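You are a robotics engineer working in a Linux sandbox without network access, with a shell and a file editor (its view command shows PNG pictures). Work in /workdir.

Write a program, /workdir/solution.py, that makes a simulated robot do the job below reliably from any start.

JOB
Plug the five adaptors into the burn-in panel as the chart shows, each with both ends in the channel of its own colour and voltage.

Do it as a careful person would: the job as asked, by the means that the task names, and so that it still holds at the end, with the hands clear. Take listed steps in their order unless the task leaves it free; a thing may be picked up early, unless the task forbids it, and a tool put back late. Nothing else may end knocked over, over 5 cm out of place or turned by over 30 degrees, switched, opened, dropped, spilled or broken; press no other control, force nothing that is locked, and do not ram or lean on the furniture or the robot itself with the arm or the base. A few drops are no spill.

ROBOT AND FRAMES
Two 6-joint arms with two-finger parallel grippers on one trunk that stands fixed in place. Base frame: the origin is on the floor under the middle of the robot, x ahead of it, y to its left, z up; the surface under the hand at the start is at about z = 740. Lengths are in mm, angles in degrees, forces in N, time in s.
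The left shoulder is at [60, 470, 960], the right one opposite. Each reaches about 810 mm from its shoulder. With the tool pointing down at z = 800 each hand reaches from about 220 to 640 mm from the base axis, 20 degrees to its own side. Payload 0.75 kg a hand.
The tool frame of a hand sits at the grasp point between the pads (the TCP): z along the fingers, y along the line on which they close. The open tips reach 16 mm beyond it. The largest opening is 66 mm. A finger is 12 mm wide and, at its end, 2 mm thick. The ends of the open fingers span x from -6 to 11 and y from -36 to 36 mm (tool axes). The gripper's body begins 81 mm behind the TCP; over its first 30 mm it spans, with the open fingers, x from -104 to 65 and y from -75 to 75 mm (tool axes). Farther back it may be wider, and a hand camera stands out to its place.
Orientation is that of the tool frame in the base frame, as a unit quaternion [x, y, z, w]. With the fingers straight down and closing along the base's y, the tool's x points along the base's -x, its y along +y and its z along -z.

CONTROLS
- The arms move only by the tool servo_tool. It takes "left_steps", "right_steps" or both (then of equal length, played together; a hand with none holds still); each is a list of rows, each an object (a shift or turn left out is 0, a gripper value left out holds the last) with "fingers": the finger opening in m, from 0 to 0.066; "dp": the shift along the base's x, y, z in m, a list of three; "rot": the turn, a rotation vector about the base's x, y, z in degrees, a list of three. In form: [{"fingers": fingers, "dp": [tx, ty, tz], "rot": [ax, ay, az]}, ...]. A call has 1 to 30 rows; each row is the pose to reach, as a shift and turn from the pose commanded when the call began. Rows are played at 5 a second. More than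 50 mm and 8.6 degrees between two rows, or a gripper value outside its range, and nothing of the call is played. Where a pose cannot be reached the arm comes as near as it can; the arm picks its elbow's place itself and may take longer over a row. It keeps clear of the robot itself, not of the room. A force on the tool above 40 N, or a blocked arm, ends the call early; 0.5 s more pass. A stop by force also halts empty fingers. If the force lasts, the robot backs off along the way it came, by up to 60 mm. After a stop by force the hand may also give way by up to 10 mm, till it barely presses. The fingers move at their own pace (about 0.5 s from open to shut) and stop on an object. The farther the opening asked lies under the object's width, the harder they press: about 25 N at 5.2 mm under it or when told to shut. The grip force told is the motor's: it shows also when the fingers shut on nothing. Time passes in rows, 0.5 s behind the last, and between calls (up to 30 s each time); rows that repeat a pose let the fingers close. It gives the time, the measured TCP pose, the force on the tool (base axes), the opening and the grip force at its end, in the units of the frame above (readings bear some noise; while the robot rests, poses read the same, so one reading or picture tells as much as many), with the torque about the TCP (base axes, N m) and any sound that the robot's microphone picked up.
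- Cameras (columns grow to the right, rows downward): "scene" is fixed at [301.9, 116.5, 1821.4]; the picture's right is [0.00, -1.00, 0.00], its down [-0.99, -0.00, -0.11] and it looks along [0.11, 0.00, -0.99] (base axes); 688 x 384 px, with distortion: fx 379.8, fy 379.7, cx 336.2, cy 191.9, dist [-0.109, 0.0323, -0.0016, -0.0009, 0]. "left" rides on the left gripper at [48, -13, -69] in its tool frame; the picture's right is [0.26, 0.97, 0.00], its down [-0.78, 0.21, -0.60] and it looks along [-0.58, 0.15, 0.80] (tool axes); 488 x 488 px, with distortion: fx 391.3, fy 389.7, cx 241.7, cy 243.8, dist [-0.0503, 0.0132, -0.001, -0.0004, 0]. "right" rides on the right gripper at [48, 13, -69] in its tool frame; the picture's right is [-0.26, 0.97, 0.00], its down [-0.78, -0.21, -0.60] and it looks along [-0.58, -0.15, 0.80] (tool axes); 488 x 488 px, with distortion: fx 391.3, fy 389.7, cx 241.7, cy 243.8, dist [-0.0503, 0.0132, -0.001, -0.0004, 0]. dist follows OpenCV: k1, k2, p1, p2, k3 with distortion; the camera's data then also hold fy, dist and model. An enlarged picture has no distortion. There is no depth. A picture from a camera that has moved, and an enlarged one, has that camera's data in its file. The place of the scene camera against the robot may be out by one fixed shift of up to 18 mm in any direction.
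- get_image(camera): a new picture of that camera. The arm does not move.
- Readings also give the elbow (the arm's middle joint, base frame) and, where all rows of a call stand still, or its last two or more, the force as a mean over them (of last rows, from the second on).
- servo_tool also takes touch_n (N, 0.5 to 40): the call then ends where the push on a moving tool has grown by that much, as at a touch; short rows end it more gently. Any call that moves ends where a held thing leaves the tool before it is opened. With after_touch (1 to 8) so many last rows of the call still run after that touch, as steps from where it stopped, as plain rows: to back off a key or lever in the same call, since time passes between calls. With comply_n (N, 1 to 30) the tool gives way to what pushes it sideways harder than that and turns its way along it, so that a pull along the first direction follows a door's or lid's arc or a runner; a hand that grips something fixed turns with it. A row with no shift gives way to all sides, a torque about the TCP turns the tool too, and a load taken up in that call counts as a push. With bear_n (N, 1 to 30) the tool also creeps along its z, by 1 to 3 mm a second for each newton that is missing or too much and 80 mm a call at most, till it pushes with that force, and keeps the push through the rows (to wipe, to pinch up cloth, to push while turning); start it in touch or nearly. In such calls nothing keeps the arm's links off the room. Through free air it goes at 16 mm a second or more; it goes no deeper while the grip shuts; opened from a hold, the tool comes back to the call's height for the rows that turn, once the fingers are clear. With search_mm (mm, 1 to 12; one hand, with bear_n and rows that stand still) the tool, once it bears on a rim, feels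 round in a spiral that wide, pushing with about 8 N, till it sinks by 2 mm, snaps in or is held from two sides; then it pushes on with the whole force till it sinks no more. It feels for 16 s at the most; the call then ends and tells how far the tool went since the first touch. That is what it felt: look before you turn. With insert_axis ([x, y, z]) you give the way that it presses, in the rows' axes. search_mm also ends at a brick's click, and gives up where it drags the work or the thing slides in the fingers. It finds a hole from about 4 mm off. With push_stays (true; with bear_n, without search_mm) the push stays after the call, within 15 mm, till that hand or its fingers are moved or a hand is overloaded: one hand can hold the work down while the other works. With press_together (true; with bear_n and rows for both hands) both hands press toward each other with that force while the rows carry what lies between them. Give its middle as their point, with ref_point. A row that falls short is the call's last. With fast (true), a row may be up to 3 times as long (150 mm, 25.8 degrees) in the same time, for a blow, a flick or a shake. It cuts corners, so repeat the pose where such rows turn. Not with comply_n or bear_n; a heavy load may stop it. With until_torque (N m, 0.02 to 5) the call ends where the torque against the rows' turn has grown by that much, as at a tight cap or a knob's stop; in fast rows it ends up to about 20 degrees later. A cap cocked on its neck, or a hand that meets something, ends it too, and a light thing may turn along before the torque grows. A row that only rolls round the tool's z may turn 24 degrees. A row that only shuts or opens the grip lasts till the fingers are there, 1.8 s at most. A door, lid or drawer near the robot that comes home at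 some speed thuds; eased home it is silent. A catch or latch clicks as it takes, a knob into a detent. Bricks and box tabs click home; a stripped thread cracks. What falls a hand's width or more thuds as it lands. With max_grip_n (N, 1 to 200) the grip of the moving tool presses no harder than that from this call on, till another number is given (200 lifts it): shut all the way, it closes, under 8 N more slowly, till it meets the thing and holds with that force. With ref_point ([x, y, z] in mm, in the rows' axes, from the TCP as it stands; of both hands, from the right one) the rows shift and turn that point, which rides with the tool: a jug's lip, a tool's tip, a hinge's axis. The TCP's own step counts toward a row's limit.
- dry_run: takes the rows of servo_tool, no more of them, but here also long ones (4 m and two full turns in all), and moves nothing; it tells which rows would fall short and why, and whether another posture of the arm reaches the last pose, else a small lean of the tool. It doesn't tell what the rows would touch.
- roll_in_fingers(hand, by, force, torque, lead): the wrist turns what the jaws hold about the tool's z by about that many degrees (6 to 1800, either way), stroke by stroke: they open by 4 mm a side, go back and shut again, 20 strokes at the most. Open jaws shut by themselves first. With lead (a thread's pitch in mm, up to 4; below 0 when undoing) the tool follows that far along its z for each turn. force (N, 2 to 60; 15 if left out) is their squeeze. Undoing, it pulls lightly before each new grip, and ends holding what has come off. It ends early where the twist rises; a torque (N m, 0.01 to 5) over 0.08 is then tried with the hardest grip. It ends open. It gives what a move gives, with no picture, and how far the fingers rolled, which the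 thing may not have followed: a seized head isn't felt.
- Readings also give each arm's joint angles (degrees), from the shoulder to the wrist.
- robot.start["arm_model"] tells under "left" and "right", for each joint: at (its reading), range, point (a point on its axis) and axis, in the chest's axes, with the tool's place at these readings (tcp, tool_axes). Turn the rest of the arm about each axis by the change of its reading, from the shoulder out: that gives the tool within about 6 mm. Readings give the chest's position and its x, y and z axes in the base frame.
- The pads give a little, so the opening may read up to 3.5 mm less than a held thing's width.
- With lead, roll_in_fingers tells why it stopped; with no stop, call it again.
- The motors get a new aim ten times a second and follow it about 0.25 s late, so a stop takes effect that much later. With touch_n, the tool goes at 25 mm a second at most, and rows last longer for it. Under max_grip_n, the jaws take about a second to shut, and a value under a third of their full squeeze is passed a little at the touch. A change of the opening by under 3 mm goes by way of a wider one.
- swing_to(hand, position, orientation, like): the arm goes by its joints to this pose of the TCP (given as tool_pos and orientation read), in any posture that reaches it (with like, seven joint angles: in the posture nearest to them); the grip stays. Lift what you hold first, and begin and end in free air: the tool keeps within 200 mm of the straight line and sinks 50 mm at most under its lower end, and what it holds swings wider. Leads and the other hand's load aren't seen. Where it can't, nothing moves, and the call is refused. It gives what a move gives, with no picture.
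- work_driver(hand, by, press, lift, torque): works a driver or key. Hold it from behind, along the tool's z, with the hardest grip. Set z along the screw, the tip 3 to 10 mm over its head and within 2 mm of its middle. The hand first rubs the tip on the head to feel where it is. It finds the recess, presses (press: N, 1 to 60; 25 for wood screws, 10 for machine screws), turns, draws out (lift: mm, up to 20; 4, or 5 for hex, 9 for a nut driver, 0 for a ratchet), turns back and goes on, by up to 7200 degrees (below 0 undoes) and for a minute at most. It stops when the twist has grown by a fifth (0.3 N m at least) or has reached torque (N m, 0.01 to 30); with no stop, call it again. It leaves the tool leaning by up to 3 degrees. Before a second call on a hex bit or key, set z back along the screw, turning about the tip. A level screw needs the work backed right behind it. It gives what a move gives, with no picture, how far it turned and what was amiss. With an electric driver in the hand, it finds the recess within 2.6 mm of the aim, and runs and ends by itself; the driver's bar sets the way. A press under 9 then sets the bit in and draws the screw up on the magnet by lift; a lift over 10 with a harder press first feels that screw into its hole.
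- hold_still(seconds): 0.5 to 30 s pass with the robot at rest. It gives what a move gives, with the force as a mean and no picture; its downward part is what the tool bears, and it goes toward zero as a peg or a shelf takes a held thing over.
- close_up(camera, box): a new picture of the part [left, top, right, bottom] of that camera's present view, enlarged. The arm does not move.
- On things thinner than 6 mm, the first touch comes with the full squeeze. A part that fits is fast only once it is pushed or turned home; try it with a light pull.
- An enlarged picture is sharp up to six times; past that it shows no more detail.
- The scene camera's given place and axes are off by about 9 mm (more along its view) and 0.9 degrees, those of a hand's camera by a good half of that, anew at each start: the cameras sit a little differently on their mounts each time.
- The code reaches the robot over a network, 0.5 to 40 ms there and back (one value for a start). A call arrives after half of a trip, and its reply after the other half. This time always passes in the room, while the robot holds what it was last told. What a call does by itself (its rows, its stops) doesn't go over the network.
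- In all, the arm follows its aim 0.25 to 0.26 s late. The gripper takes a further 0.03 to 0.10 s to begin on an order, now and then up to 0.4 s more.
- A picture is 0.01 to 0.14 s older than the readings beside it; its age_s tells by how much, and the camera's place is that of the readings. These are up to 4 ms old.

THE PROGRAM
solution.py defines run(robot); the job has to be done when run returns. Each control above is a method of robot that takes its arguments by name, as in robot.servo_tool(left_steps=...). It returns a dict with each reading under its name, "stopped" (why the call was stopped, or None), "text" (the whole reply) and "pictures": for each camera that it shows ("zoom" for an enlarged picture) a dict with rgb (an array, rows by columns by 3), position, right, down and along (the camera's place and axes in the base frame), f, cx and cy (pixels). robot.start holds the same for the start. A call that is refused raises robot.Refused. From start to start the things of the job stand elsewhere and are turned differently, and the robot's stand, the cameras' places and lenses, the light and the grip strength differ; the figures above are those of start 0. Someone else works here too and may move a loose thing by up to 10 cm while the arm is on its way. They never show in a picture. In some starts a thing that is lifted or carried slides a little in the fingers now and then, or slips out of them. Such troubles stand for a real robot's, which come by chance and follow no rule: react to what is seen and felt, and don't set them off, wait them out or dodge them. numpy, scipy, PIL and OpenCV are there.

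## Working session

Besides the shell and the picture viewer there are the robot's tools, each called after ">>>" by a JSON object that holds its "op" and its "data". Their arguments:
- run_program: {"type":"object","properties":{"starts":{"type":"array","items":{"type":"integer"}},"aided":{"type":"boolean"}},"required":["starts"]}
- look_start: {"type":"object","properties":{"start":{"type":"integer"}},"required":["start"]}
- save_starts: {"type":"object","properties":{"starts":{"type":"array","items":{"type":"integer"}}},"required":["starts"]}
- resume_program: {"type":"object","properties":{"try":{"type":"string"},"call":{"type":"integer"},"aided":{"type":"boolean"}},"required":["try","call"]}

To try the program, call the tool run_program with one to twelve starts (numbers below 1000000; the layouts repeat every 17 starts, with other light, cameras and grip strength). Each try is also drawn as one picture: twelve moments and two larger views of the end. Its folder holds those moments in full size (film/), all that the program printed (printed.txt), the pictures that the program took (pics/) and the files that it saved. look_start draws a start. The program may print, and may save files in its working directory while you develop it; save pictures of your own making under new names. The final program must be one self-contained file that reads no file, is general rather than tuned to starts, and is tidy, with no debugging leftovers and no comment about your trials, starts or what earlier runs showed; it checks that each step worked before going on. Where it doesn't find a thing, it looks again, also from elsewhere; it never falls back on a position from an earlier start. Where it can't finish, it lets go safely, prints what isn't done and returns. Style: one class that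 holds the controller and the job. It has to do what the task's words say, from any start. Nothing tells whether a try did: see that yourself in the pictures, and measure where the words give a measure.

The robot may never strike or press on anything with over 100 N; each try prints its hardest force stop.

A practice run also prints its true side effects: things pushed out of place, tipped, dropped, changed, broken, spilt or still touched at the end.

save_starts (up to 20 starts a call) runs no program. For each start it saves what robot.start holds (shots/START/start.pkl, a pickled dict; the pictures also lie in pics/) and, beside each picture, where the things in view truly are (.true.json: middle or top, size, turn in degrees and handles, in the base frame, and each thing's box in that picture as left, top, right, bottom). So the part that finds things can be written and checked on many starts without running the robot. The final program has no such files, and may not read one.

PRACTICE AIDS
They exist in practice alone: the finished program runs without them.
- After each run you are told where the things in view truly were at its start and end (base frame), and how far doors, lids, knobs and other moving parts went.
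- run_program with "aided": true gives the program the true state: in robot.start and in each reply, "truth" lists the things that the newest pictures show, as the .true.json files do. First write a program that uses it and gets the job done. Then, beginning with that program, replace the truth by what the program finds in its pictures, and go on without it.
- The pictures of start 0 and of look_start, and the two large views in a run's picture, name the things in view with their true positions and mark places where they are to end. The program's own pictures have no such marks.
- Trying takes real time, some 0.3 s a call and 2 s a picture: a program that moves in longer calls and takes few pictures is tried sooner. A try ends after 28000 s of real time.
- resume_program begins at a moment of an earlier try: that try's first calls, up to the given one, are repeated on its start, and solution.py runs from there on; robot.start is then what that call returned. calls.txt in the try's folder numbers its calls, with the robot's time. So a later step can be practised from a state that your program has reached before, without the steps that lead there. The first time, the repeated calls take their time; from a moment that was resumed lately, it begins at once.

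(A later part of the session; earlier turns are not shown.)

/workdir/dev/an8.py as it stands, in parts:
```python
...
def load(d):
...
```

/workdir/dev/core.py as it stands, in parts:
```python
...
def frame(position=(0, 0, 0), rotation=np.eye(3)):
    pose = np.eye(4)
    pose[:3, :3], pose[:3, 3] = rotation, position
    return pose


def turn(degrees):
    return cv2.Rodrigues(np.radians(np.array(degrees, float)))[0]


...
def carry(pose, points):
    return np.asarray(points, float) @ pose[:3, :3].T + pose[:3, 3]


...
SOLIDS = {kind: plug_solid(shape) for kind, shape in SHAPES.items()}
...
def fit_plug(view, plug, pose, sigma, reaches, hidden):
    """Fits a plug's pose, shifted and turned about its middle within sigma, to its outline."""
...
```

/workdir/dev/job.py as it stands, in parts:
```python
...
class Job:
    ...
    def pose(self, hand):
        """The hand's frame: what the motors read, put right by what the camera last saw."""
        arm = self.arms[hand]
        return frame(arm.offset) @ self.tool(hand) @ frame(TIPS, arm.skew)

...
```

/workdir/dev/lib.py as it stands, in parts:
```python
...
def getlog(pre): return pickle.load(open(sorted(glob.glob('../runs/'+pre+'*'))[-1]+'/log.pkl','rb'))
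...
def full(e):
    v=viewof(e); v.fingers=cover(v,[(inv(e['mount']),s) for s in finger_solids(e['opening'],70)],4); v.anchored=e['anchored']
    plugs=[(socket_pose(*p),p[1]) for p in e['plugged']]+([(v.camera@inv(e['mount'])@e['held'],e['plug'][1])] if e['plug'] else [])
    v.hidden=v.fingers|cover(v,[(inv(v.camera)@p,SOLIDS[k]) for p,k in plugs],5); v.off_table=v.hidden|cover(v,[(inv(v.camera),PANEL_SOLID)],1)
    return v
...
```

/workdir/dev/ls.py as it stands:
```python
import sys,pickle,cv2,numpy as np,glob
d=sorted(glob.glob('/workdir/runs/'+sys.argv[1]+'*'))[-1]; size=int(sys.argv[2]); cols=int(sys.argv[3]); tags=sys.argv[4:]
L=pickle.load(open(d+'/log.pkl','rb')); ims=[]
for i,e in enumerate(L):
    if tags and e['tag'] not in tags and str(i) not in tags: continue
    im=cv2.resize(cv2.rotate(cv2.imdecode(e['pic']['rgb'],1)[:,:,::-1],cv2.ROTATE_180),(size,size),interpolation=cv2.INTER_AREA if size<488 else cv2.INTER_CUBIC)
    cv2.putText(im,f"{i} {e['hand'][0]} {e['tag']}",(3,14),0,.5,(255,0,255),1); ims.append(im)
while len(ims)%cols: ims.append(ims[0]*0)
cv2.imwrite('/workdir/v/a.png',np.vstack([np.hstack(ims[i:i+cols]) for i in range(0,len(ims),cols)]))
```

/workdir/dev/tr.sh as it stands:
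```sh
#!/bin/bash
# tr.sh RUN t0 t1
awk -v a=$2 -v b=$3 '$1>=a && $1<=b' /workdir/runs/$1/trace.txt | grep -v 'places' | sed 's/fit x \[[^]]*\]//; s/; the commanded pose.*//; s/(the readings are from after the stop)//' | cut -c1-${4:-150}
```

View /workdir/v/a.png

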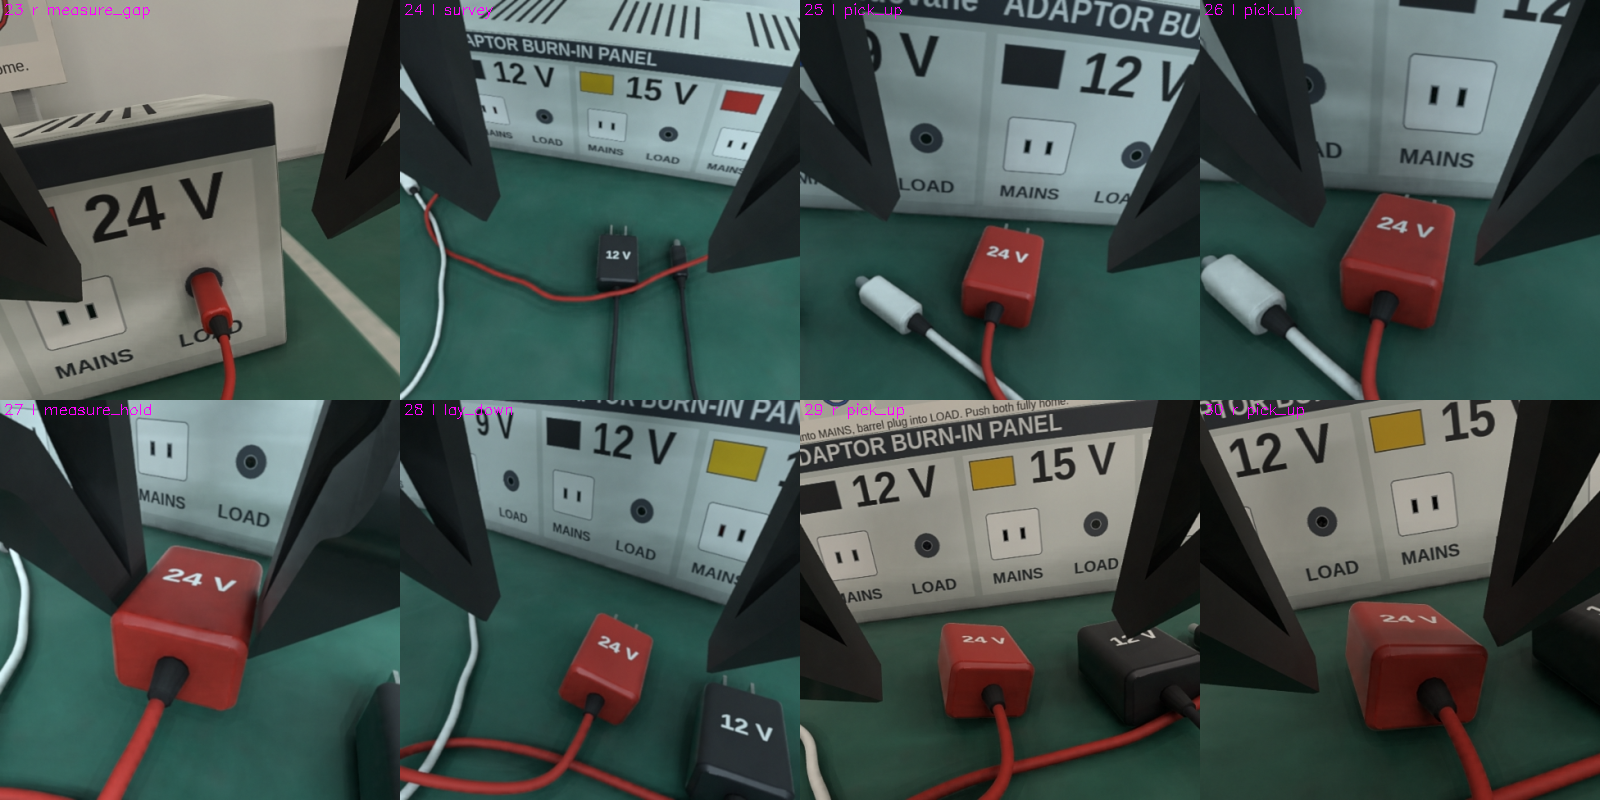

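```bash
cd /workdir/dev; cat > p1.py <<'E'
exec(open('lib.py').read())
L=getlog('013_start8'); ims=[]
for i in (28,29,30,31,32,33):
    v=full(L[i]); plug=('red','mains')
    for pitch in (0,10,20,30):
        base=frame((-92,-62,0),turn((0,0,10)))@frame(rotation=turn((0,pitch,0)))@frame((0,0,12))
        f=fit_plug(v,plug,base,[5,5,2,3,8,10],(4,2,1,0.5,0),v.off_table)
        print(i,pitch,f.count,round(f.share,2),f.pose[:3,3],Rotation.from_matrix(f.pose[:3,:3]).as_euler('ZYX',degrees=True),carry(f.pose,SOLIDS['mains'])[:,2].min())
E
python p1.py; ./tr.sh 013_start4 20 75 170
```

```text
28 0 54 0.59 [-90.41 -63.92  13.81] [ 9.85 -3.2   0.56] -0.545345501147743
28 10 53 0.57 [-91.35 -64.29  15.16] [ 9.99 -3.39  1.42] 0.49838869492544724
28 20 30 0.36 [-89.36 -63.09  12.04] [13.9  17.47  1.32] 0.7788599816008173
28 30 22 0.3 [-87.52 -60.68   9.4 ] [17.24 29.24  3.02] -0.8721323664668859
29 0 43 0.44 [-95.27 -63.58  13.8 ] [9.96 5.74 2.33] 1.5352730478023524
29 10 46 0.5 [-92.89 -63.33  12.4 ] [9.54 8.7  1.83] 0.3886635544726502
29 20 22 0.28 [-83.1  -61.8    9.84] [ 8.6  14.53  2.7 ] -1.9380424500152955
29 30 11 0.14 [-85.3  -59.48  10.87] [13.27 23.79  3.1 ] -0.07923290035349773
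30 0 44 0.33 [-92.86 -63.76  12.07] [ 8.28  6.03 -2.71] -0.258223620252803
30 10 41 0.33 [-90.17 -63.39  11.69] [ 7.9   6.67 -2.88] -0.6397913230068006
30 20 18 0.16 [-87.94 -59.65  11.84] [12.27 20.17 -0.21] 1.0538845652761832
30 30 9 0.11 [-86.27 -60.89  11.25] [ 9.62 25.64 -0.18] 1.0458600365130142
31 0 32 0.59 [-91.86 -64.62  13.16] [6.61 0.09 0.71] 1.0190494537489982
31 10 33 0.61 [-93.77 -64.82  15.12] [6.81 4.35 1.34] 2.9940152705700154
31 20 27 0.54 [-94.76 -64.5   11.64] [ 7.99 27.31  2.09] 1.2860463255252625
31 30 24 0.52 [-94.89 -64.66  10.79] [ 6.59 39.14 -2.46] 2.036268554749906
32 0 31 0.33 [-91.94 -63.53  13.56] [ 8.03 -0.25  0.13] 1.3603948567091937
32 10 39 0.44 [-92.57 -63.5   12.14] [ 8.16  9.8  -1.9 ] 0.18742929179329515
32 20 16 0.21 [-86.16 -62.62  10.68] [ 7.01 19.98 -2.08] -0.4844974935867672
32 30 13 0.17 [-86.37 -60.77  11.51] [ 9.9  24.52  0.24] 1.1703620124878746
33 0 125 0.88 [-93.23 -61.9   15.04] [12.86 -0.29 16.56] -0.25244125402533335
33 10 64 0.46 [-91.92 -62.26  13.23] [11.67  2.48  8.36] -0.31343853685928025
33 20 17 0.15 [-86.44 -55.29   9.25] [21.38 19.31  6.46] -2.7805032812870554
33 30 11 0.1 [-83.22 -60.17   9.55] [13.66 24.65  2.61] -1.2161221319186826
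   20    look 6 r 116 1.0  [-166.1 -271.1   65. ] d [ 1.3 -6.  -0.9] [-0.7 -0.4 -1.1]
   20    found  n 48 share 0.89 shown 1.00 (-122 -259 6 y4) score 2.66 [0.83, 0.89, 1.0, 1.0, 0.0]
   21    look 7 r 38 1.0  [-146.1 -261.6   28.3] d [ 1.2 -0.4  1.3] [0.1 0.  0. ]
   24    grip 11.1 [-13.7   0.   -2.4]
   24   lay_down right (-96 -378 6 y0)
   27     look 8 r 0 0.0 UNANCHORED [-112.6 -377.2   27.5] d [0. 0. 0.] [-0. -0.  0.]
   27    measure_hold ->  n 43 share 0.84 shown 0.62 (-98 -377 30 y1)
   31    look 9 r 0 0.0 UNANCHORED [-140.6 -373.8   65.1] d [0. 0. 0.] [-0. -0. -0.]
   31    found  n 46 share 0.87 shown 1.00 (-96 -380 5 y-3) score 2.59 [0.77, 0.87, 1.0, 1.0, 0.0]
   31   free_spot -> (-89 -322 12 y0)
   31   pick_up right yellow mains 24
   33    MISS right [-184.9 -210.7   65.3] [ 0.1 -6.4 -1.5] [-1.1  0.1  0.2] [62.4, 31.0, 0.0, 97.2, -33.2, 44.6, 75.7]
   33    look 10 r 150 1.0  [-185.8 -216.7   61.3] d [-1.   0.5 -2.5] [-0.7  0.2 -0.5]
   33    found  n 84 share 0.94 shown 1.00 (-125 -207 12 y4) score 2.75 [0.86, 0.94, 1.0, 1.0, 0.27]
   35    look 11 r 109 1.0  [-155.8 -209.8   31.8] d [ 0.5 -1.   0.6] [-0.  -0.2 -0.1]
   38    grip 31.1 [-20.9   0.   -2.8]
   38   lay_down right (-89 -322 12 y0)
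   40    TROUBLE the plug slipped out of the fingers
   40  recover 
   40  clear_lane white
   40   survey 308.0
   43    look 12 l 81 1.0  [-191.8  315.1  173.6] d [ 1.1 10.6  1. ] [ 3.3 -0.3 -0.2]
   43   free_spot -> (-89 378 12 y0)
   43   pick_up left blue mains 21
   46    look 13 l 117 1.0  [-109.   216.6   67.9] d [  0.8 -11.7   3.2] [-3.7  0.1 -2.3]
   46    found  n 78 share 0.95 shown 1.00 (-50 244 12 y17) score 2.71 [0.81, 0.95, 1.0, 1.0, 0.06]
   47    look 14 l 55 0.87  [-81.7 237.5  29.7] d [ 0.1 -2.5 -1.5] [-0.2 -0.1  0.5]
   49    grip 30.8 [-19.    0.   -4.8]
   49   lay_down left (-89 378 12 y0)
   52     look 15 l 0 0.0 UNANCHORED [-106.7  373.3   28.6] d [0. 0. 0.] [-0.  0. -0.]
   52    measure_hold ->  n 98 share 0.93 shown 0.74 (-86 373 33 y0)
   56    look 16 l 0 0.0 UNANCHORED [-140.7  381.4   67.2] d [0. 0. 0.] [ 0. -0.  0.]
   56    found  n 85 share 0.93 shown 1.00 (-88 377 10 y3) score 2.72 [0.84, 0.93, 1.0, 1.0, 0.0]
   56   free_spot -> (-96 318 6 y0)
   56   pick_up left blue load 42
   59    look 17 l 168 1.0  [-115.4  167.4   43.3] d [-9.8 -5.5 -4.2] [-2.5  3.3 -1.3]
   59    found None
   59    TROUBLE the plug is not where it was
   59  recover 
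   60  clear_lane blue
   60   survey 184.0
   62    look 18 l 186 1.0  [-183.6  197.3  175.4] d [11.8 14.9  3.4] [ 3.6 -4.9  0.6]
   62   free_spot -> (-89 254 12 y0)
   62   pick_up left white mains 15
   64    look 19 l 175 1.0  [-179.9  126.5   72.1] d [-3.1 -5.9  1.1] [-0.6  0.8 -0.9]
   64    found  n 74 share 0.87 shown 1.00 (-123 124 12 y-6) score 2.67 [0.85, 0.87, 1.0, 1.0, 0.51]
   66    look 20 l 91 1.0  [-152.7  125.8   32.3] d [-0.4 -1.8  0.3] [-0.1  0.2  0.2]
   68    grip 30.9 [-21.5   0.   -3.7]
   68   lay_down left (-89 254 12 y0)
   71     look 21 l 55 1.0  [-109.1  253.6   30.6] d [ 1.8  3.4 -0.6] [ 1.1 -1.1  0.3]
   71    measure_hold ->  n 94 share 0.92 shown 0.73 (-86 253 35 y-0)
   75    look 22 l 110 1.0  [-136.5  258.7   70.2] d [ 1.1  1.5 -0.3] [0.6 0.3 0.5]
   75    found  n 81 share 0.89 shown 1.00 (-88 256 12 y0) score 2.75 [0.91, 0.89, 1.0, 1.0, 0.41]
   75   free_spot -> (-144 186 6 y-15)
   75   pick_up left white load 12
```

View /workdir/runs/013_start8/film.png

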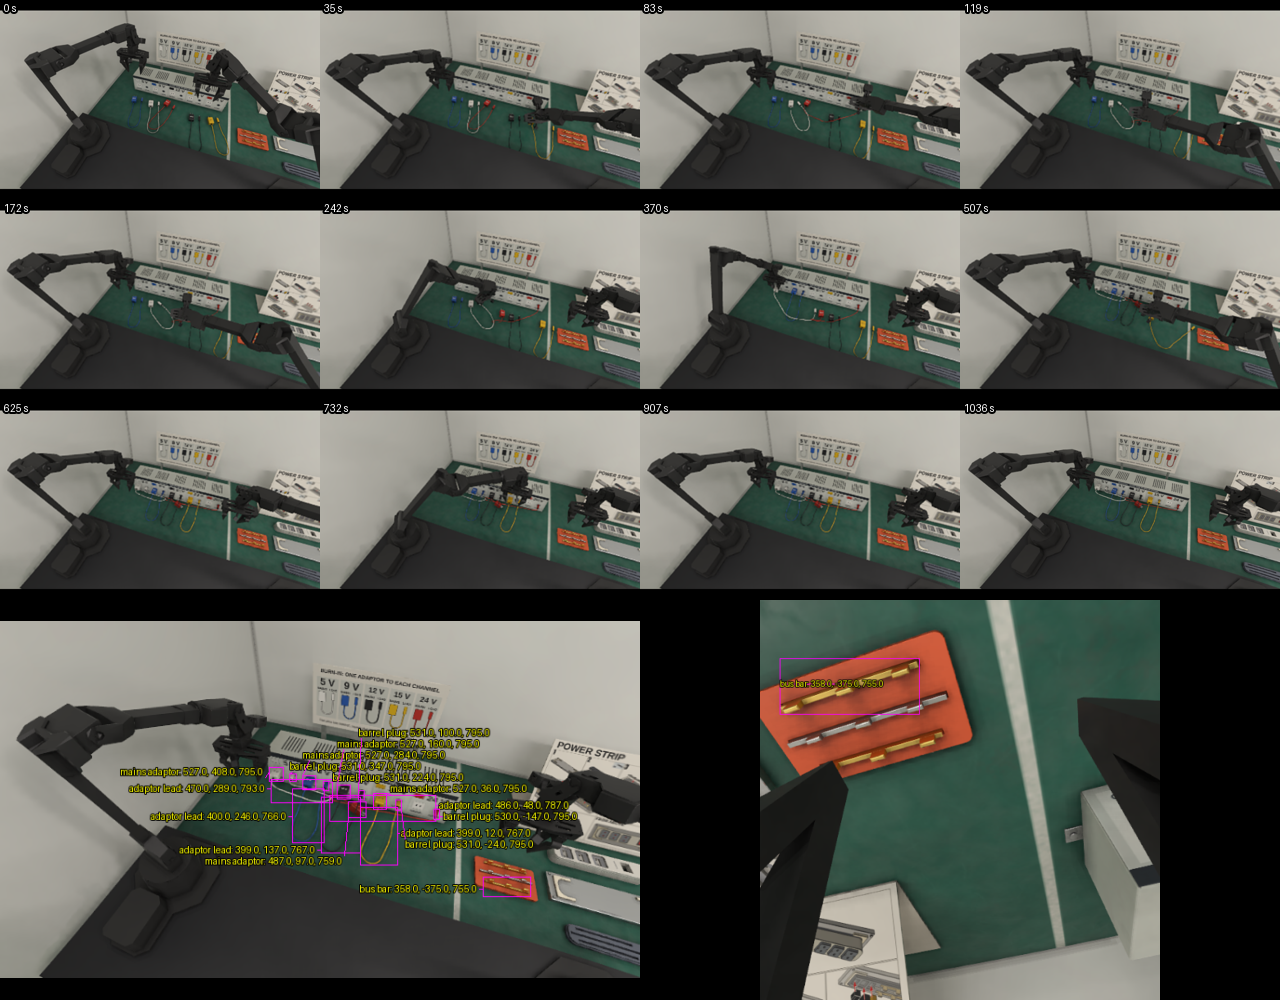

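```bash
cd /workdir/dev; ./tr.sh 013_start7 50 112 150 | grep -v MISS; python ls.py 013_start7 400 4 16 17 18 19 20 21 22 23 24 25 26 27
```

```text
   54    look 15 l 208 1.0  [-124.9  -24.8   36. ] d [-4.9  4.9 -6.5] [0.8 2.5 2.4]
   54    found  n 44 share 0.88 shown 1.00 (-58 -20 6 y14) score 2.50 [0.67, 0.88, 1.0, 1.0, 0.0]
   55    look 16 l 83 1.0  [-83.3 -25.6  23.5] d [-1.1  1.4 -0.4] [-0.1 -0.1  0.2]
   57    grip 11.3 [-12.7   0.   -2.7]
   57   lay_down left (-150 -196 6 y0)
   61     look 17 l 31 1.0  [-158.7 -199.2   23.1] d [ 3.9 -1.5  1.5] [ 0.1 -0.3 -1.1]
   61    measure_hold ->  n 40 share 0.83 shown 0.59 (-146 -199 25 y-2)
   65    look 18 l 244 1.0  [-214.2 -200.1   49. ] d [ 1.2 -1.  -1.5] [0.1 0.6 0.2]
   65    found  n 36 share 0.68 shown 1.00 (-146 -211 6 y-47) score 1.96 [0.78, 0.68, 1.0, 1.0, 0.1]
   65  plug_in red load
   65   pick_up right red load 24
   72    look 19 r 47 1.0  [-179.2 -177.3   60.2] d [ 0.7 -0.4  6.2] [-0.4 -2.5  1.4]
   72    found  n 34 share 0.60 shown 1.00 (-147 -213 6 y-43) score 2.33 [0.79, 0.6, 1.0, 1.0, 0.0]
   73    look 20 r 0 0.0 UNANCHORED [-159.7 -199.    25.5] d [0. 0. 0.] [ 0. -0.  0.]
   76     TROUBLE a lead is caught between the fingers and the plug
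   76  recover 
   76   free_spot -> (-96 -199 6 y0)
   76   lay_down right (-96 -199 6 y0)
   80     look 21 r 46 1.0  [-120.7 -198.1   17.8] d [-2.8  1.2 -7.4] [-1.3  0.6  0.4]
   80    measure_hold ->  n 33 share 0.57 shown 0.70 (-102 -198 18 y1)
   84    look 22 r 161 1.0  [-146.5 -195.4   68.1] d [2.6 0.8 1. ] [-0.4  1.5 -0.6]
   84    found  n 46 share 0.84 shown 1.00 (-97 -203 6 y-18) score 2.60 [0.81, 0.84, 1.0, 1.0, 0.0]
   84  plug_in red load
   84   pick_up right red load 24
   85    look 23 r 134 1.0  [-145.1 -188.5   63.7] d [0.1 0.3 3. ] [ 0.2 -1.1  0.3]
   85    found  n 34 share 0.61 shown 1.00 (-97 -203 6 y-18) score 2.36 [0.81, 0.61, 1.0, 1.0, 0.0]
   86    look 24 r 73 1.0  [-121.1 -199.1   29.2] d [-1.6 -0.7  0.3] [-0.2 -0.3  0.1]
   88     TROUBLE a lead is caught between the fingers and the plug
   88  recover 
   88   free_spot -> (-126 -219 6 y0)
   88   lay_down right (-126 -219 6 y0)
   91     look 25 r 46 1.0  [-141.9 -219.4   25.5] d [-0.2 -0.6 -2.5] [-0.5  0.6 -0.1]
   91    measure_hold ->  n 39 share 0.63 shown 0.70 (-128 -220 28 y-0)
   95    look 26 r 149 1.0  [-174.3 -215.1   62.3] d [3.3 0.9 0.1] [0.3 0.5 0. ]
   95    found  n 49 share 0.88 shown 1.00 (-123 -225 6 y-28) score 2.63 [0.8, 0.88, 1.0, 1.0, 0.0]
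   95  plug_in red load
   95   pick_up right red load 24
   97    look 27 r 109 1.0  [-168.  -200.1   64.1] d [-0.4 -0.3  3.2] [-0.1 -1.6  0. ]
   97    found  n 36 share 0.65 shown 1.00 (-123 -226 6 y-29) score 2.41 [0.81, 0.65, 1.0, 1.0, 0.0]
   98    look 28 r 24 1.0  [-143.4 -216.9   28.3] d [-0.2 -0.9  0.7] [0.2 0.4 0.1]
  101     TROUBLE a lead is caught between the fingers and the plug
  101  recover 
  101   free_spot -> (-72 -216 6 y0)
  101   lay_down right (-72 -216 6 y0)
  104     look 29 r 43 1.0  [ -96.1 -217.1   19. ] d [-4.3 -0.1 -5.3] [-0.8  0.   0.5]
  104    measure_hold ->  n 37 share 0.63 shown 0.67 (-81 -217 22 y0)
  108    look 30 r 144 1.0  [-122.1 -214.3   60.7] d [3.2 1.6 1.2] [ 0.1  1.1 -0.7]
  108    found  n 48 share 0.84 shown 1.00 (-74 -217 6 y-15) score 2.58 [0.78, 0.84, 1.0, 1.0, 0.0]
  108  plug_in red load
  108   pick_up right red load 24
  110    look 31 r 122 1.0  [-123.2 -202.4   63.8] d [-0.3 -0.6  1.7] [ 0.1 -0.8  0. ]
  110    found  n 37 share 0.67 shown 1.00 (-74 -217 6 y-15) score 2.40 [0.78, 0.67, 1.0, 1.0, 0.0]
  111    look 32 r 64 1.0  [ -96.6 -213.2   27.5] d [-1.2 -0.5 -0.1] [-0.1 -0.1  0.3]
```

View /workdir/v/a.png

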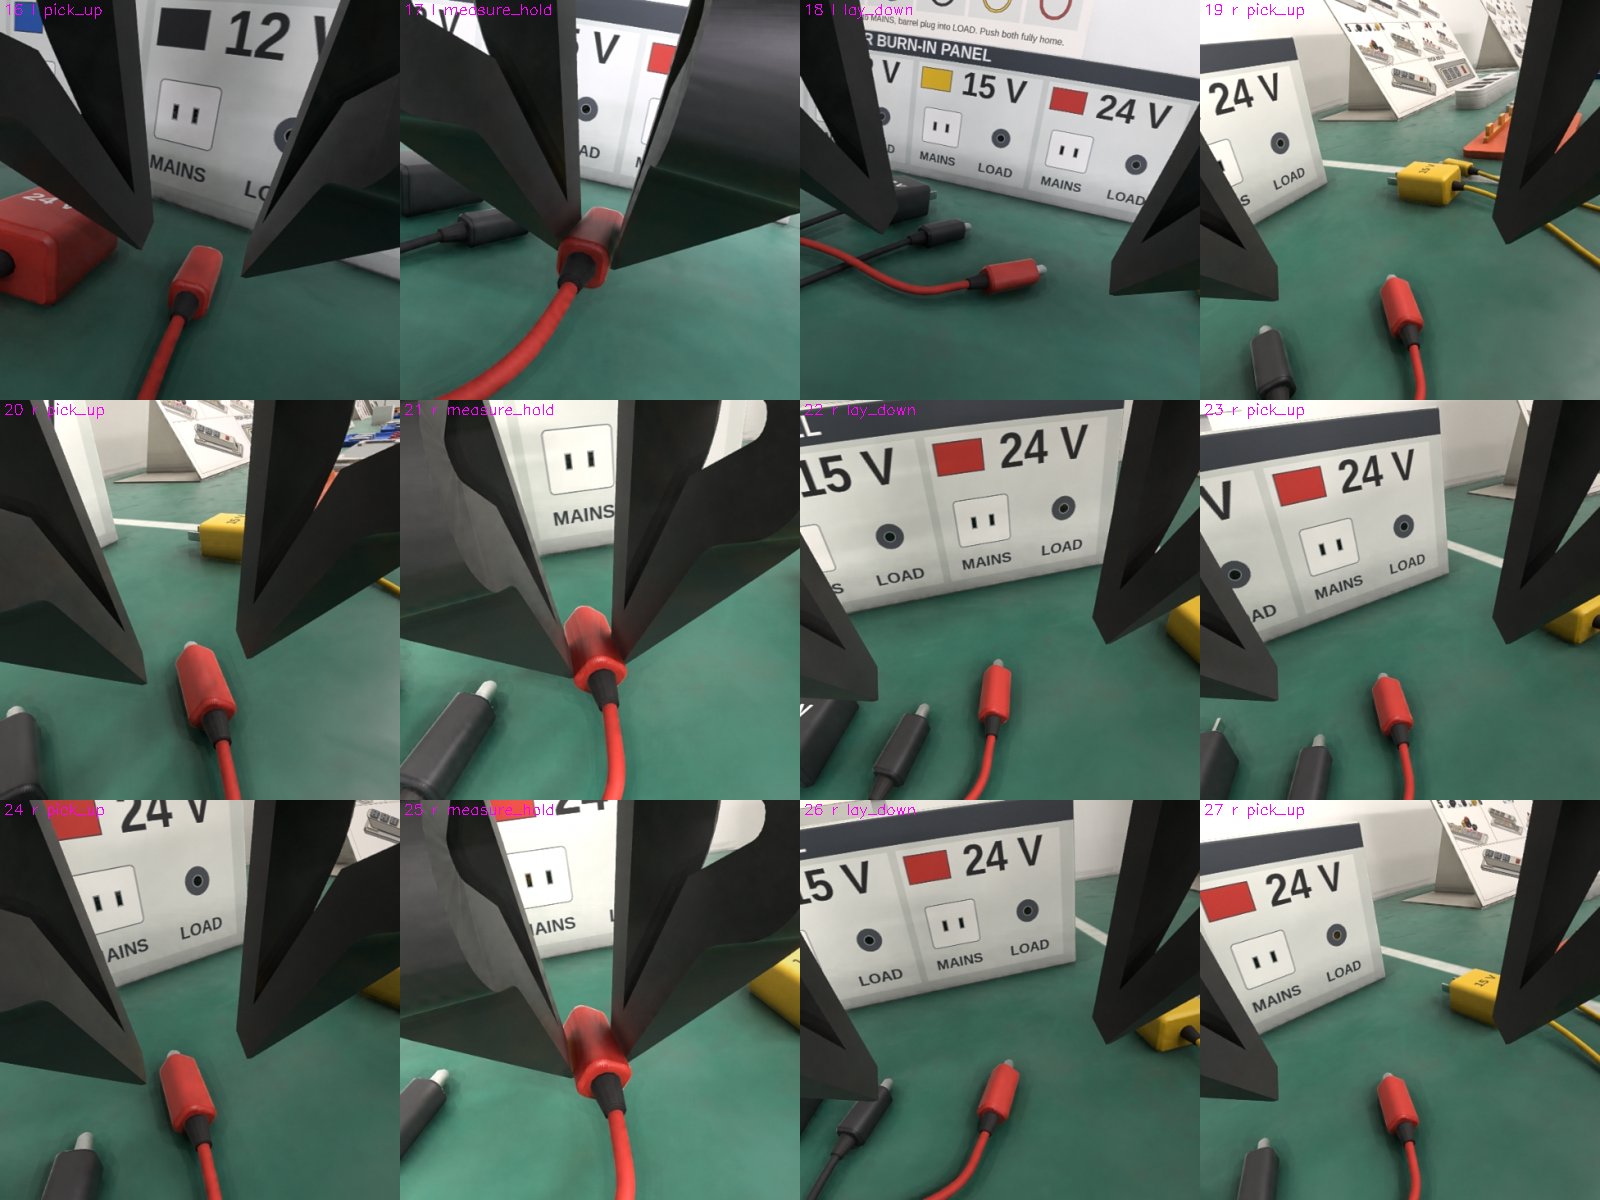

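```bash
cd /workdir/dev; ./tr.sh 013_start7 505 600 140 | grep -v MISS | head -70; python - <<'E'
import pickle
L=pickle.load(open('/workdir/runs/013_start7/log.pkl','rb'))
print([(i,e['tag'][:6],int(e['time'])) for i,e in enumerate(L) if e['time']>500 and e['time']<800])
E
```

```text
  505     HEARD snap
  505     . 18 [16.9 -0.8 -0.1] [-29.3, 13.5, 1.0]
  506     . 21 [16.7 -1.  -0.4] [-26.9, 9.5, -6.4]
  508     . 1 [16.4 -0.3 -0.2] [-5.9, 3.0, 1.6]
  510   confirm left black mains
  510     look 114 l 76 0.99  [-57.9  26.2 110.1] d [ 1.  -1.  -0.8] [ 0.1 -0.3 -0.1]
  510    measure_gap -> -1.1  n 74 share 0.95 shown 1.00 (1 30 55 y-0)
  510  plug_in black load
  510   survey -135.7
  515    look 115 r 206 1.0  [-196.8 -136.2  164.1] d [-3.1 -2.   0.2] [-0.3  0.4 -0.9]
  515   free_spot -> (-102 -116 6 y0)
  515   pick_up right black load 24
  518    look 116 r 200 0.95  [-156.6 -180.8   59. ] d [-0.4  2.1 -1.9] [-0.5  2.1  1.7]
  518    found  n 31 share 0.82 shown 1.00 (-108 -154 6 y33) score 2.58 [0.82, 0.82, 1.0, 1.0, 0.0]
  519    look 117 r 83 1.0  [-130.2 -167.7   27.4] d [-1.6  0.1  0.1] [-0.1  0.2 -0.2]
  521    grip 11.5 [-11.5   0.   -3.8]
  521   lay_down right (-102 -116 6 y0)
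  524     look 118 r 21 0.95 UNANCHORED [-115.7 -118.1   19.1] d [0. 0. 0.] [ 0. -0. -0.]
  524    measure_hold ->  n 15 share 0.45 shown 0.52 (-104 -118 23 y0)
  530    look 119 r 164 0.95  [-147.1 -112.5   64. ] d [4.8 0.1 2.6] [-0.6 -2.8 -0.4]
  530    found  n 33 share 0.82 shown 1.00 (-97 -122 6 y-11) score 2.57 [0.8, 0.82, 1.0, 1.0, 0.59]
  530  plug_in black load
  530   pick_up left black load 24
  536    look 120 l 165 0.98  [-144.9 -106.6   52.5] d [-2.7 -0.6  0.1] [0.4 0.7 0.3]
  536    found  n 20 share 0.48 shown 1.00 (-101 -129 6 y-19) score 2.14 [0.71, 0.48, 1.0, 1.0, 1.0]
  537    look 121 l 52 0.98  [-124.2 -121.7   26.6] d [1.5 0.4 1.2] [-0.3 -1.   0.5]
  537    TROUBLE the plug has been moved
  537  recover 
  538  plug_in black load
  538   survey -70 -195
  540    look 122 l 192 0.97  [-190.8  -77.6  169.7] d [ 0.6 -4.5 -1. ] [-1.   0.5 -2. ]
  540   survey -180 -195
  545    look 123 r 180 1.0  [-200.4 -181.   165. ] d [-3.3 -1.6 -0.7] [-0.3  0.5 -0.8]
  545   pick_up left black load 24
  550    look 124 l 161 0.96  [-152.3 -106.6   53.4] d [-1.9  4.7  0.4] [0.4 0.7 1.7]
  550    found  n 15 share 0.38 shown 1.00 (-99 -128 6 y-20) score 2.02 [0.69, 0.38, 1.0, 1.0, 1.0]
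  552    look 125 l 49 0.94  [-120.2 -117.5   25.1] d [1.3 0.8 1.5] [-0.2 -0.9  0.7]
  552    TROUBLE the plug has been moved
  552  recover 
  553  plug_in black load
  553   survey -180 -195
  558    look 126 r 168 0.99  [-194.4 -178.   165.7] d [ 0.1 -0.9  0.3] [-0.1  0.1  0. ]
  558   pick_up left black load 24
  564    look 127 l 163 0.98  [-152.9 -108.2   47.2] d [-1.3 -1.3 -1.5] [-0.1  0.7 -0.6]
  564    found  n 15 share 0.39 shown 1.00 (-96 -127 6 y-19) score 1.97 [0.62, 0.39, 1.0, 1.0, 1.0]
  565    look 128 l 51 0.98  [-118.5 -119.6   26.1] d [ 1.  -0.5  1.3] [-0.1 -0.7  0.8]
  565    TROUBLE the plug has been moved
  565  recover 
  566  plug_in black load
  566   survey -180 -195
  571    look 129 r 166 0.99  [-195.  -178.8  166.4] d [ 0.4  0.2 -0.9] [0.1 0.2 0. ]
  571   pick_up left black load 24
  577    look 130 l 166 0.98  [-154.9 -109.6   47.8] d [-1.1  0.3 -1.7] [ 0.1  0.4 -0.7]
  577    found  n 14 share 0.37 shown 1.00 (-95 -126 6 y-1) score 1.91 [0.59, 0.37, 1.0, 1.0, 1.0]
  579    look 131 l 62 0.95  [-118.6 -126.3   21.7] d [ 0.5 -1.1 -1.7] [0.1 0.8 0.1]
  581     TROUBLE a lead is caught between the fingers and the plug
  581  recover 
  581   free_spot -> (-162 -133 6 y0)
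  581   lay_down left (-162 -133 6 y0)
  584     look 132 l 61 1.0  [-179.5 -131.6   26.9] d [-2.4  0.1 -0.7] [0.2 0.5 0.1]
  584    measure_hold ->  n 17 share 0.52 shown 0.54 (-165 -132 29 y0)
  588    look 133 l 211 0.98  [-214.2 -137.5   62.8] d [ 1.2  0.3 -0.9] [ 0.4  0.3 -0.3]
  588    found  n 32 share 0.84 shown 1.00 (-160 -131 6 y-2) score 2.63 [0.84, 0.84, 1.0, 1.0, 0.0]
  588  plug_in black load
  588   pick_up left black load 24
  589    look 134 l 211 0.96  [-213.4 -129.6   62. ] d [-2.2 -0.9  0.5] [-0.1  0.   0.1]
  589    found  n 28 share 0.72 shown 1.00 (-160 -131 6 y-3) score 2.50 [0.83, 0.72, 1.0, 1.0, 0.0]
  591    look 135 l 86 0.99  [-179.9 -128.2   28.3] d [1.6 0.6 1.3] [-0.2 -0.2  0.5]
  594     TROUBLE a lead is caught between the fingers and the plug
  594  recover 
[(114, 'measur', 510), (115, 'survey', 515), (116, 'pick_u', 517), (117, 'pick_u', 519), (118, 'measur', 524), (119, 'lay_do', 529), (120, 'pick_u', 535), (121, 'pick_u', 537), (122, 'survey', 540), (123, 'survey', 544), (124, 'pick_u', 550), (125, 'pick_u', 551), (126, 'survey', 558), (127, 'pick_u', 563), (128, 'pick_u', 565), (129, 'survey', 571), (130, 'pick_u', 577), (131, 'pick_u', 578), (132, 'measur', 583), (133, 'lay_do', 588), (134, 'pick_u', 589), (135, 'pick_u', 590), (136, 'measur', 596), (137, 'lay_do', 600), (138, 'pick_u', 602), (139, 'pick_u', 603), (140, 'survey', 610), (141, 'pick_u', 615), (142, 'pick_u', 617), (143, 'survey', 623), (144, 'pick_u', 629), (145, 'pick_u', 630), (146, 'measur', 635), (147, 'lay_do', 639), (148, 'pick_u', 642), (149, 'pick_u', 643), (150, 'measur', 649), (151, 'measur', 650), (152, 'measur', 679), (153, 'measur', 680), (154, 'measur', 693), (155, 'measur', 694), (156, 'survey', 699), (157, 'pick_u', 701), (158, 'pick_u', 703), (159, 'measur',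 709), (160, 'lay_do', 713), (161, 'pick_u', 719), (162, 'pick_u', 721), (163, 'measur', 726), (164, 'measur', 727), (165, 'measur', 738), (166, 'pick_u', 743), (167, 'pick_u', 745), (168, 'measur', 751), (169, 'measur', 752), (170, 'measur', 763), (171, 'measur', 765), (172, 'measur', 766), (173, 'measur', 767), (174, 'measur', 772), (175, 'measur', 773), (176, 'measur', 774), (177, 'measur', 775), (178, 'measur', 776), (179, 'measur', 777), (180, 'measur', 778), (181, 'measur', 779), (182, 'measur', 780), (183, 'measur', 781), (184, 'measur', 785), (185, 'measur', 786), (186, 'measur', 787), (187, 'measur', 792), (188, 'measur', 794), (189, 'measur', 795), (190, 'measur', 796), (191, 'measur', 797), (192, 'measur', 798)]
```

```bash
cd /workdir/dev; ./tr.sh 013_start7 643 800 130 | grep -v MISS | grep -v ' \. ' | head -90; python ls.py 013_start7 400 4 120 121 125 151 154 155 174 175
```

```text
  644    look 149 l 88 0.99  [-154.9 -153.8   28. ] d [ 1.4  0.7 -0.4] [-0.  -0.   0.1]
  646    grip 12.4 [-13.1   0.   -2. ]
  646   insert left
  649     look 150 l 57 0.89  [-48.2 -31.3  81.3] d [1.2 1.4 1.6] [-0.8 -1.8 -0.1]
  649    measure_hold ->  n 17 share 0.53 shown 0.52 (-36 -31 84 y-0)
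  650     look 151 l 38 0.9  [-33.3 -30.1  52.3] d [ 0.  -1.   0.1] [ 0.4 -0.5  0.4]
  650    measure_hold ->  n 15 share 0.68 shown 0.37 (-21 -30 53 y0)
  657    find_way_in -> False
  663    find_way_in -> False
  670    find_way_in -> False
  677    find_way_in -> False
  679     look 152 l 57 0.89  [-40.5 -30.8  79.7] d [ 4.   1.5 -2.2] [-0.2  0.8 -0.2]
  679    measure_hold ->  n 19 share 0.63 shown 0.50 (-28 -31 83 y-0)
  681     look 153 l 41 0.91  [-30.  -27.8  53.8] d [-0.7  0.1  0.6] [ 0.4 -0.7  0.3]
  681    measure_hold ->  n 17 share 0.71 shown 0.41 (-17 -27 55 y0)
  687    find_way_in -> True
  689     HEARD snap
  694   confirm left black load
  694     look 154 l 90 0.92  [-58.3 -33.4 100.1] d [ 0.3 -0.6 -1.6] [ 0.   0.6 -0.3]
  694    measure_gap -> None  n 13 share 0.34 shown 1.00 (1 -30 55 y0)
  695     look 155 l 73 0.95  [-50.3 -11.  103.5] d [ 1.6 -1.2  2.7] [-0.5 -0.9 -0.5]
  695    measure_gap -> -0.5  n 21 share 0.51 shown 1.00 (0 -30 55 y0)
  695  clear_lane yellow
  695  plug_in yellow mains
  695   survey -137.2
  700    look 156 r 166 1.0  [-195.3 -135.4  159.8] d [0.2 0.7 0.1] [-0.1 -0.3  0.2]
  700   free_spot -> (-101 -137 12 y0)
  700   pick_up right yellow mains 21
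  702    look 157 r 32 1.0  [-147.3 -318.2   75.4] d [0.9 4.6 4.5] [0.1 0.8 0.3]
  702    found  n 87 share 0.94 shown 1.00 (-89 -323 13 y-1) score 2.78 [0.9, 0.94, 1.0, 1.0, 0.0]
  703    look 158 r 11 1.0 UNANCHORED [-119.5 -325.4   34.3] d [0. 0. 0.] [-0. -0.  0.]
  705    grip 30.7 [-21.3   0.   -3.4]
  705   lay_down right (-101 -137 12 y0)
  709     look 159 r 49 1.0  [-123.1 -144.4   20.5] d [ 0.6 -2.8 -1.9] [-0.2 -0.4  0.4]
  709    measure_hold ->  n 114 share 0.93 shown 0.79 (-101 -144 24 y1)
  714    look 160 r 155 0.95  [-159.4 -135.4   65.6] d [ 1.  -0.1 -2.5] [ 0.3 -0.9  0.3]
  714    found  n 91 share 0.95 shown 1.00 (-102 -136 12 y0) score 2.79 [0.89, 0.95, 1.0, 1.0, 0.01]
  714  plug_in yellow mains
  714   pick_up left yellow mains 27
  720    look 161 l 169 0.97  [-167.3 -133.3   53.1] d [-2.3 -1.  -1. ] [0.5 2.  0.2]
  720    found  n 88 share 0.95 shown 1.00 (-102 -136 12 y0) score 2.73 [0.84, 0.95, 1.0, 1.0, 0.5]
  721    look 162 l 91 0.94  [-134.3 -134.6   29.6] d [ 0.3  0.8 -0.4] [0.1 0.1 0.5]
  724    grip 30.6 [-22.8   0.   -5. ]
  724   insert left
  727     look 163 l 47 1.0  [-60.8 -96.6  75.9] d [2.3 0.5 1.4] [-0.4 -0.9 -0.5]
  727    measure_hold ->  n 105 share 0.91 shown 0.76 (-39 -97 80 y-1)
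  728     look 164 l 46 1.0  [-41.5 -89.7  50.2] d [-0.4  0.4 -0.1] [-0.2  0.2 -0.3]
  728    measure_hold ->  n 104 share 0.90 shown 0.75 (-20 -90 54 y0)
  732    find_way_in -> True
  734     HEARD snap
  738   confirm left yellow mains
  738     look 165 l 77 1.0  [-62.2 -98.1 104.3] d [ 0.9 -1.7 -1.7] [ 0.1 -0.  -0.3]
  738    measure_gap -> -0.8  n 88 share 0.95 shown 1.00 (1 -94 55 y0)
  738  plug_in yellow load
  738   pick_up right yellow load 24
  743    look 166 r 0 0.0 UNANCHORED [-151.2 -363.2   61.4] d [0. 0. 0.] [ 0.  0. -0.]
  743    found  n 49 share 0.88 shown 1.00 (-102 -384 1 y-52) score 2.56 [0.73, 0.88, 1.0, 1.0, 0.0]
  745    look 167 r 0 0.0 UNANCHORED [-117.7 -366.4   20.2] d [0. 0. 0.] [-0.  0.  0.]
  747    grip 11.3 [-13.8   0.   -2.2]
  747   insert right
  751     look 168 r 22 1.0 UNANCHORED [ -45.6 -154.    68.8] d [0. 0. 0.] [-0. -0.  0.]
  751    measure_hold ->  n 44 share 0.79 shown 0.63 (-32 -154 72 y0)
  752     look 169 r 26 1.0  [ -33.5 -152.7   46.6] d [-2.8  1.8 -0. ] [ 0.2  1.5 -0. ]
  752    measure_hold ->  n 45 share 0.80 shown 0.64 (-20 -153 49 y0)
  757    find_way_in -> True
  758     HEARD snap
  764   confirm right yellow load
  764     look 170 r 56 0.98  [ -52.7 -150.1  106.2] d [ 0.8 -0.6 -0.8] [-0.  -0.8 -0. ]
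  764    measure_gap -> -0.6  n 49 share 0.91 shown 1.00 (1 -154 54 y-0)
  764  check red load
  765   confirm right red load
  765     look 171 r 34 1.0  [ -52.1 -279.8  112.3] d [-0.2  2.2  1.2] [-0.2  0.9 -0.2]
  765    measure_gap -> -0.8  n 42 share 0.78 shown 1.00 (1 -278 55 y-2)
  765  check red mains
  766   confirm right red mains
  766     look 172 r 74 0.97  [ -66.3 -215.9  106.7] d [-1.  -3.  -0.3] [ 0.1 -0.6  0.1]
  766    measure_gap -> -0.6  n 85 share 0.94 shown 1.00 (1 -218 55 y-0)
  766  check yellow load
  767   confirm right yellow load
  767     look 173 r 68 1.0  [ -56.7 -156.9  103.3] d [ 0.2 -0.6 -0.2] [ 0.  -0.2  0.1]
  767    measure_gap -> -0.4  n 49 share 0.92 shown 1.00 (0 -154 54 y-0)
  767  check yellow mains
  773   confirm left yellow mains
  773     look 174 l 80 1.0  [-65.8 -92.2  96.8] d [-0.9  1.1  1. ] [ 0.1 -0.2  0.2]
  773    measure_gap -> -1.0  n 87 share 0.96 shown 1.00 (1 -94 55 y0)
  773  check black load
  774   confirm left black load
  774     look 175 l 57 0.98  [-47.5 -28.4 109.6] d [ 0.4 -0.9  1. ] [-0.1 -0.9  0.5]
  774    measure_gap -> None  n 13 share 0.32 shown 1.00 (0 -30 55 y0)
  775     look 176 l 60 1.0  [-52.9 -15.  110.5] d [-0.  -0.6  1. ] [-0.3 -0.3 -0.3]
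```

View /workdir/v/a.png

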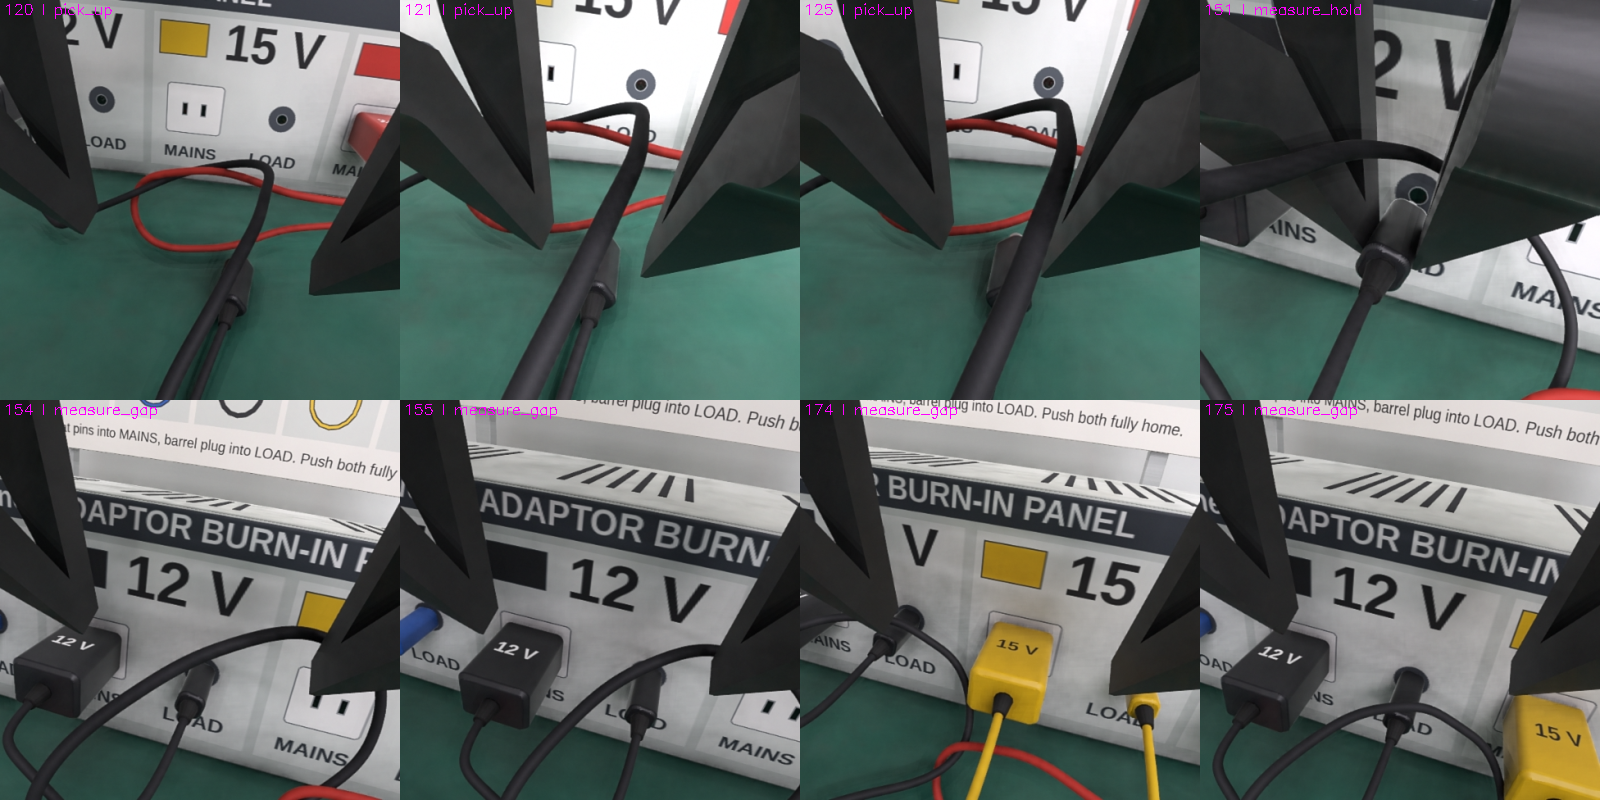

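```bash
cd /workdir/dev; ls ../runs/013_start7/film; python - <<'E'
import cv2,glob,numpy as np
ims=[]
for s in (1,2,6,7):
    fs=sorted(glob.glob(f'/workdir/runs/013_start{s}/film/*'))
    for f in (fs[0],fs[3],fs[4],fs[11]):
        im=cv2.imread(f); h,w=im.shape[:2]
        im=im[int(.2*h):int(.8*h),int(.28*w):int(.82*w)]
        im=(255*(im/255.)**.7).astype(np.uint8)
        ims.append(cv2.resize(im,(480,300),interpolation=cv2.INTER_CUBIC))
print(h,w)
cv2.imwrite('/workdir/v/a.png',np.vstack([np.hstack(ims[i:i+4]) for i in range(0,16,4)]))
E
```

```text
00_0s.png
01_33s.png
02_75s.png
03_97s.png
04_143s.png
05_200s.png
06_276s.png
07_381s.png
08_524s.png
09_616s.png
10_720s.png
11_800s.png
400 640
```

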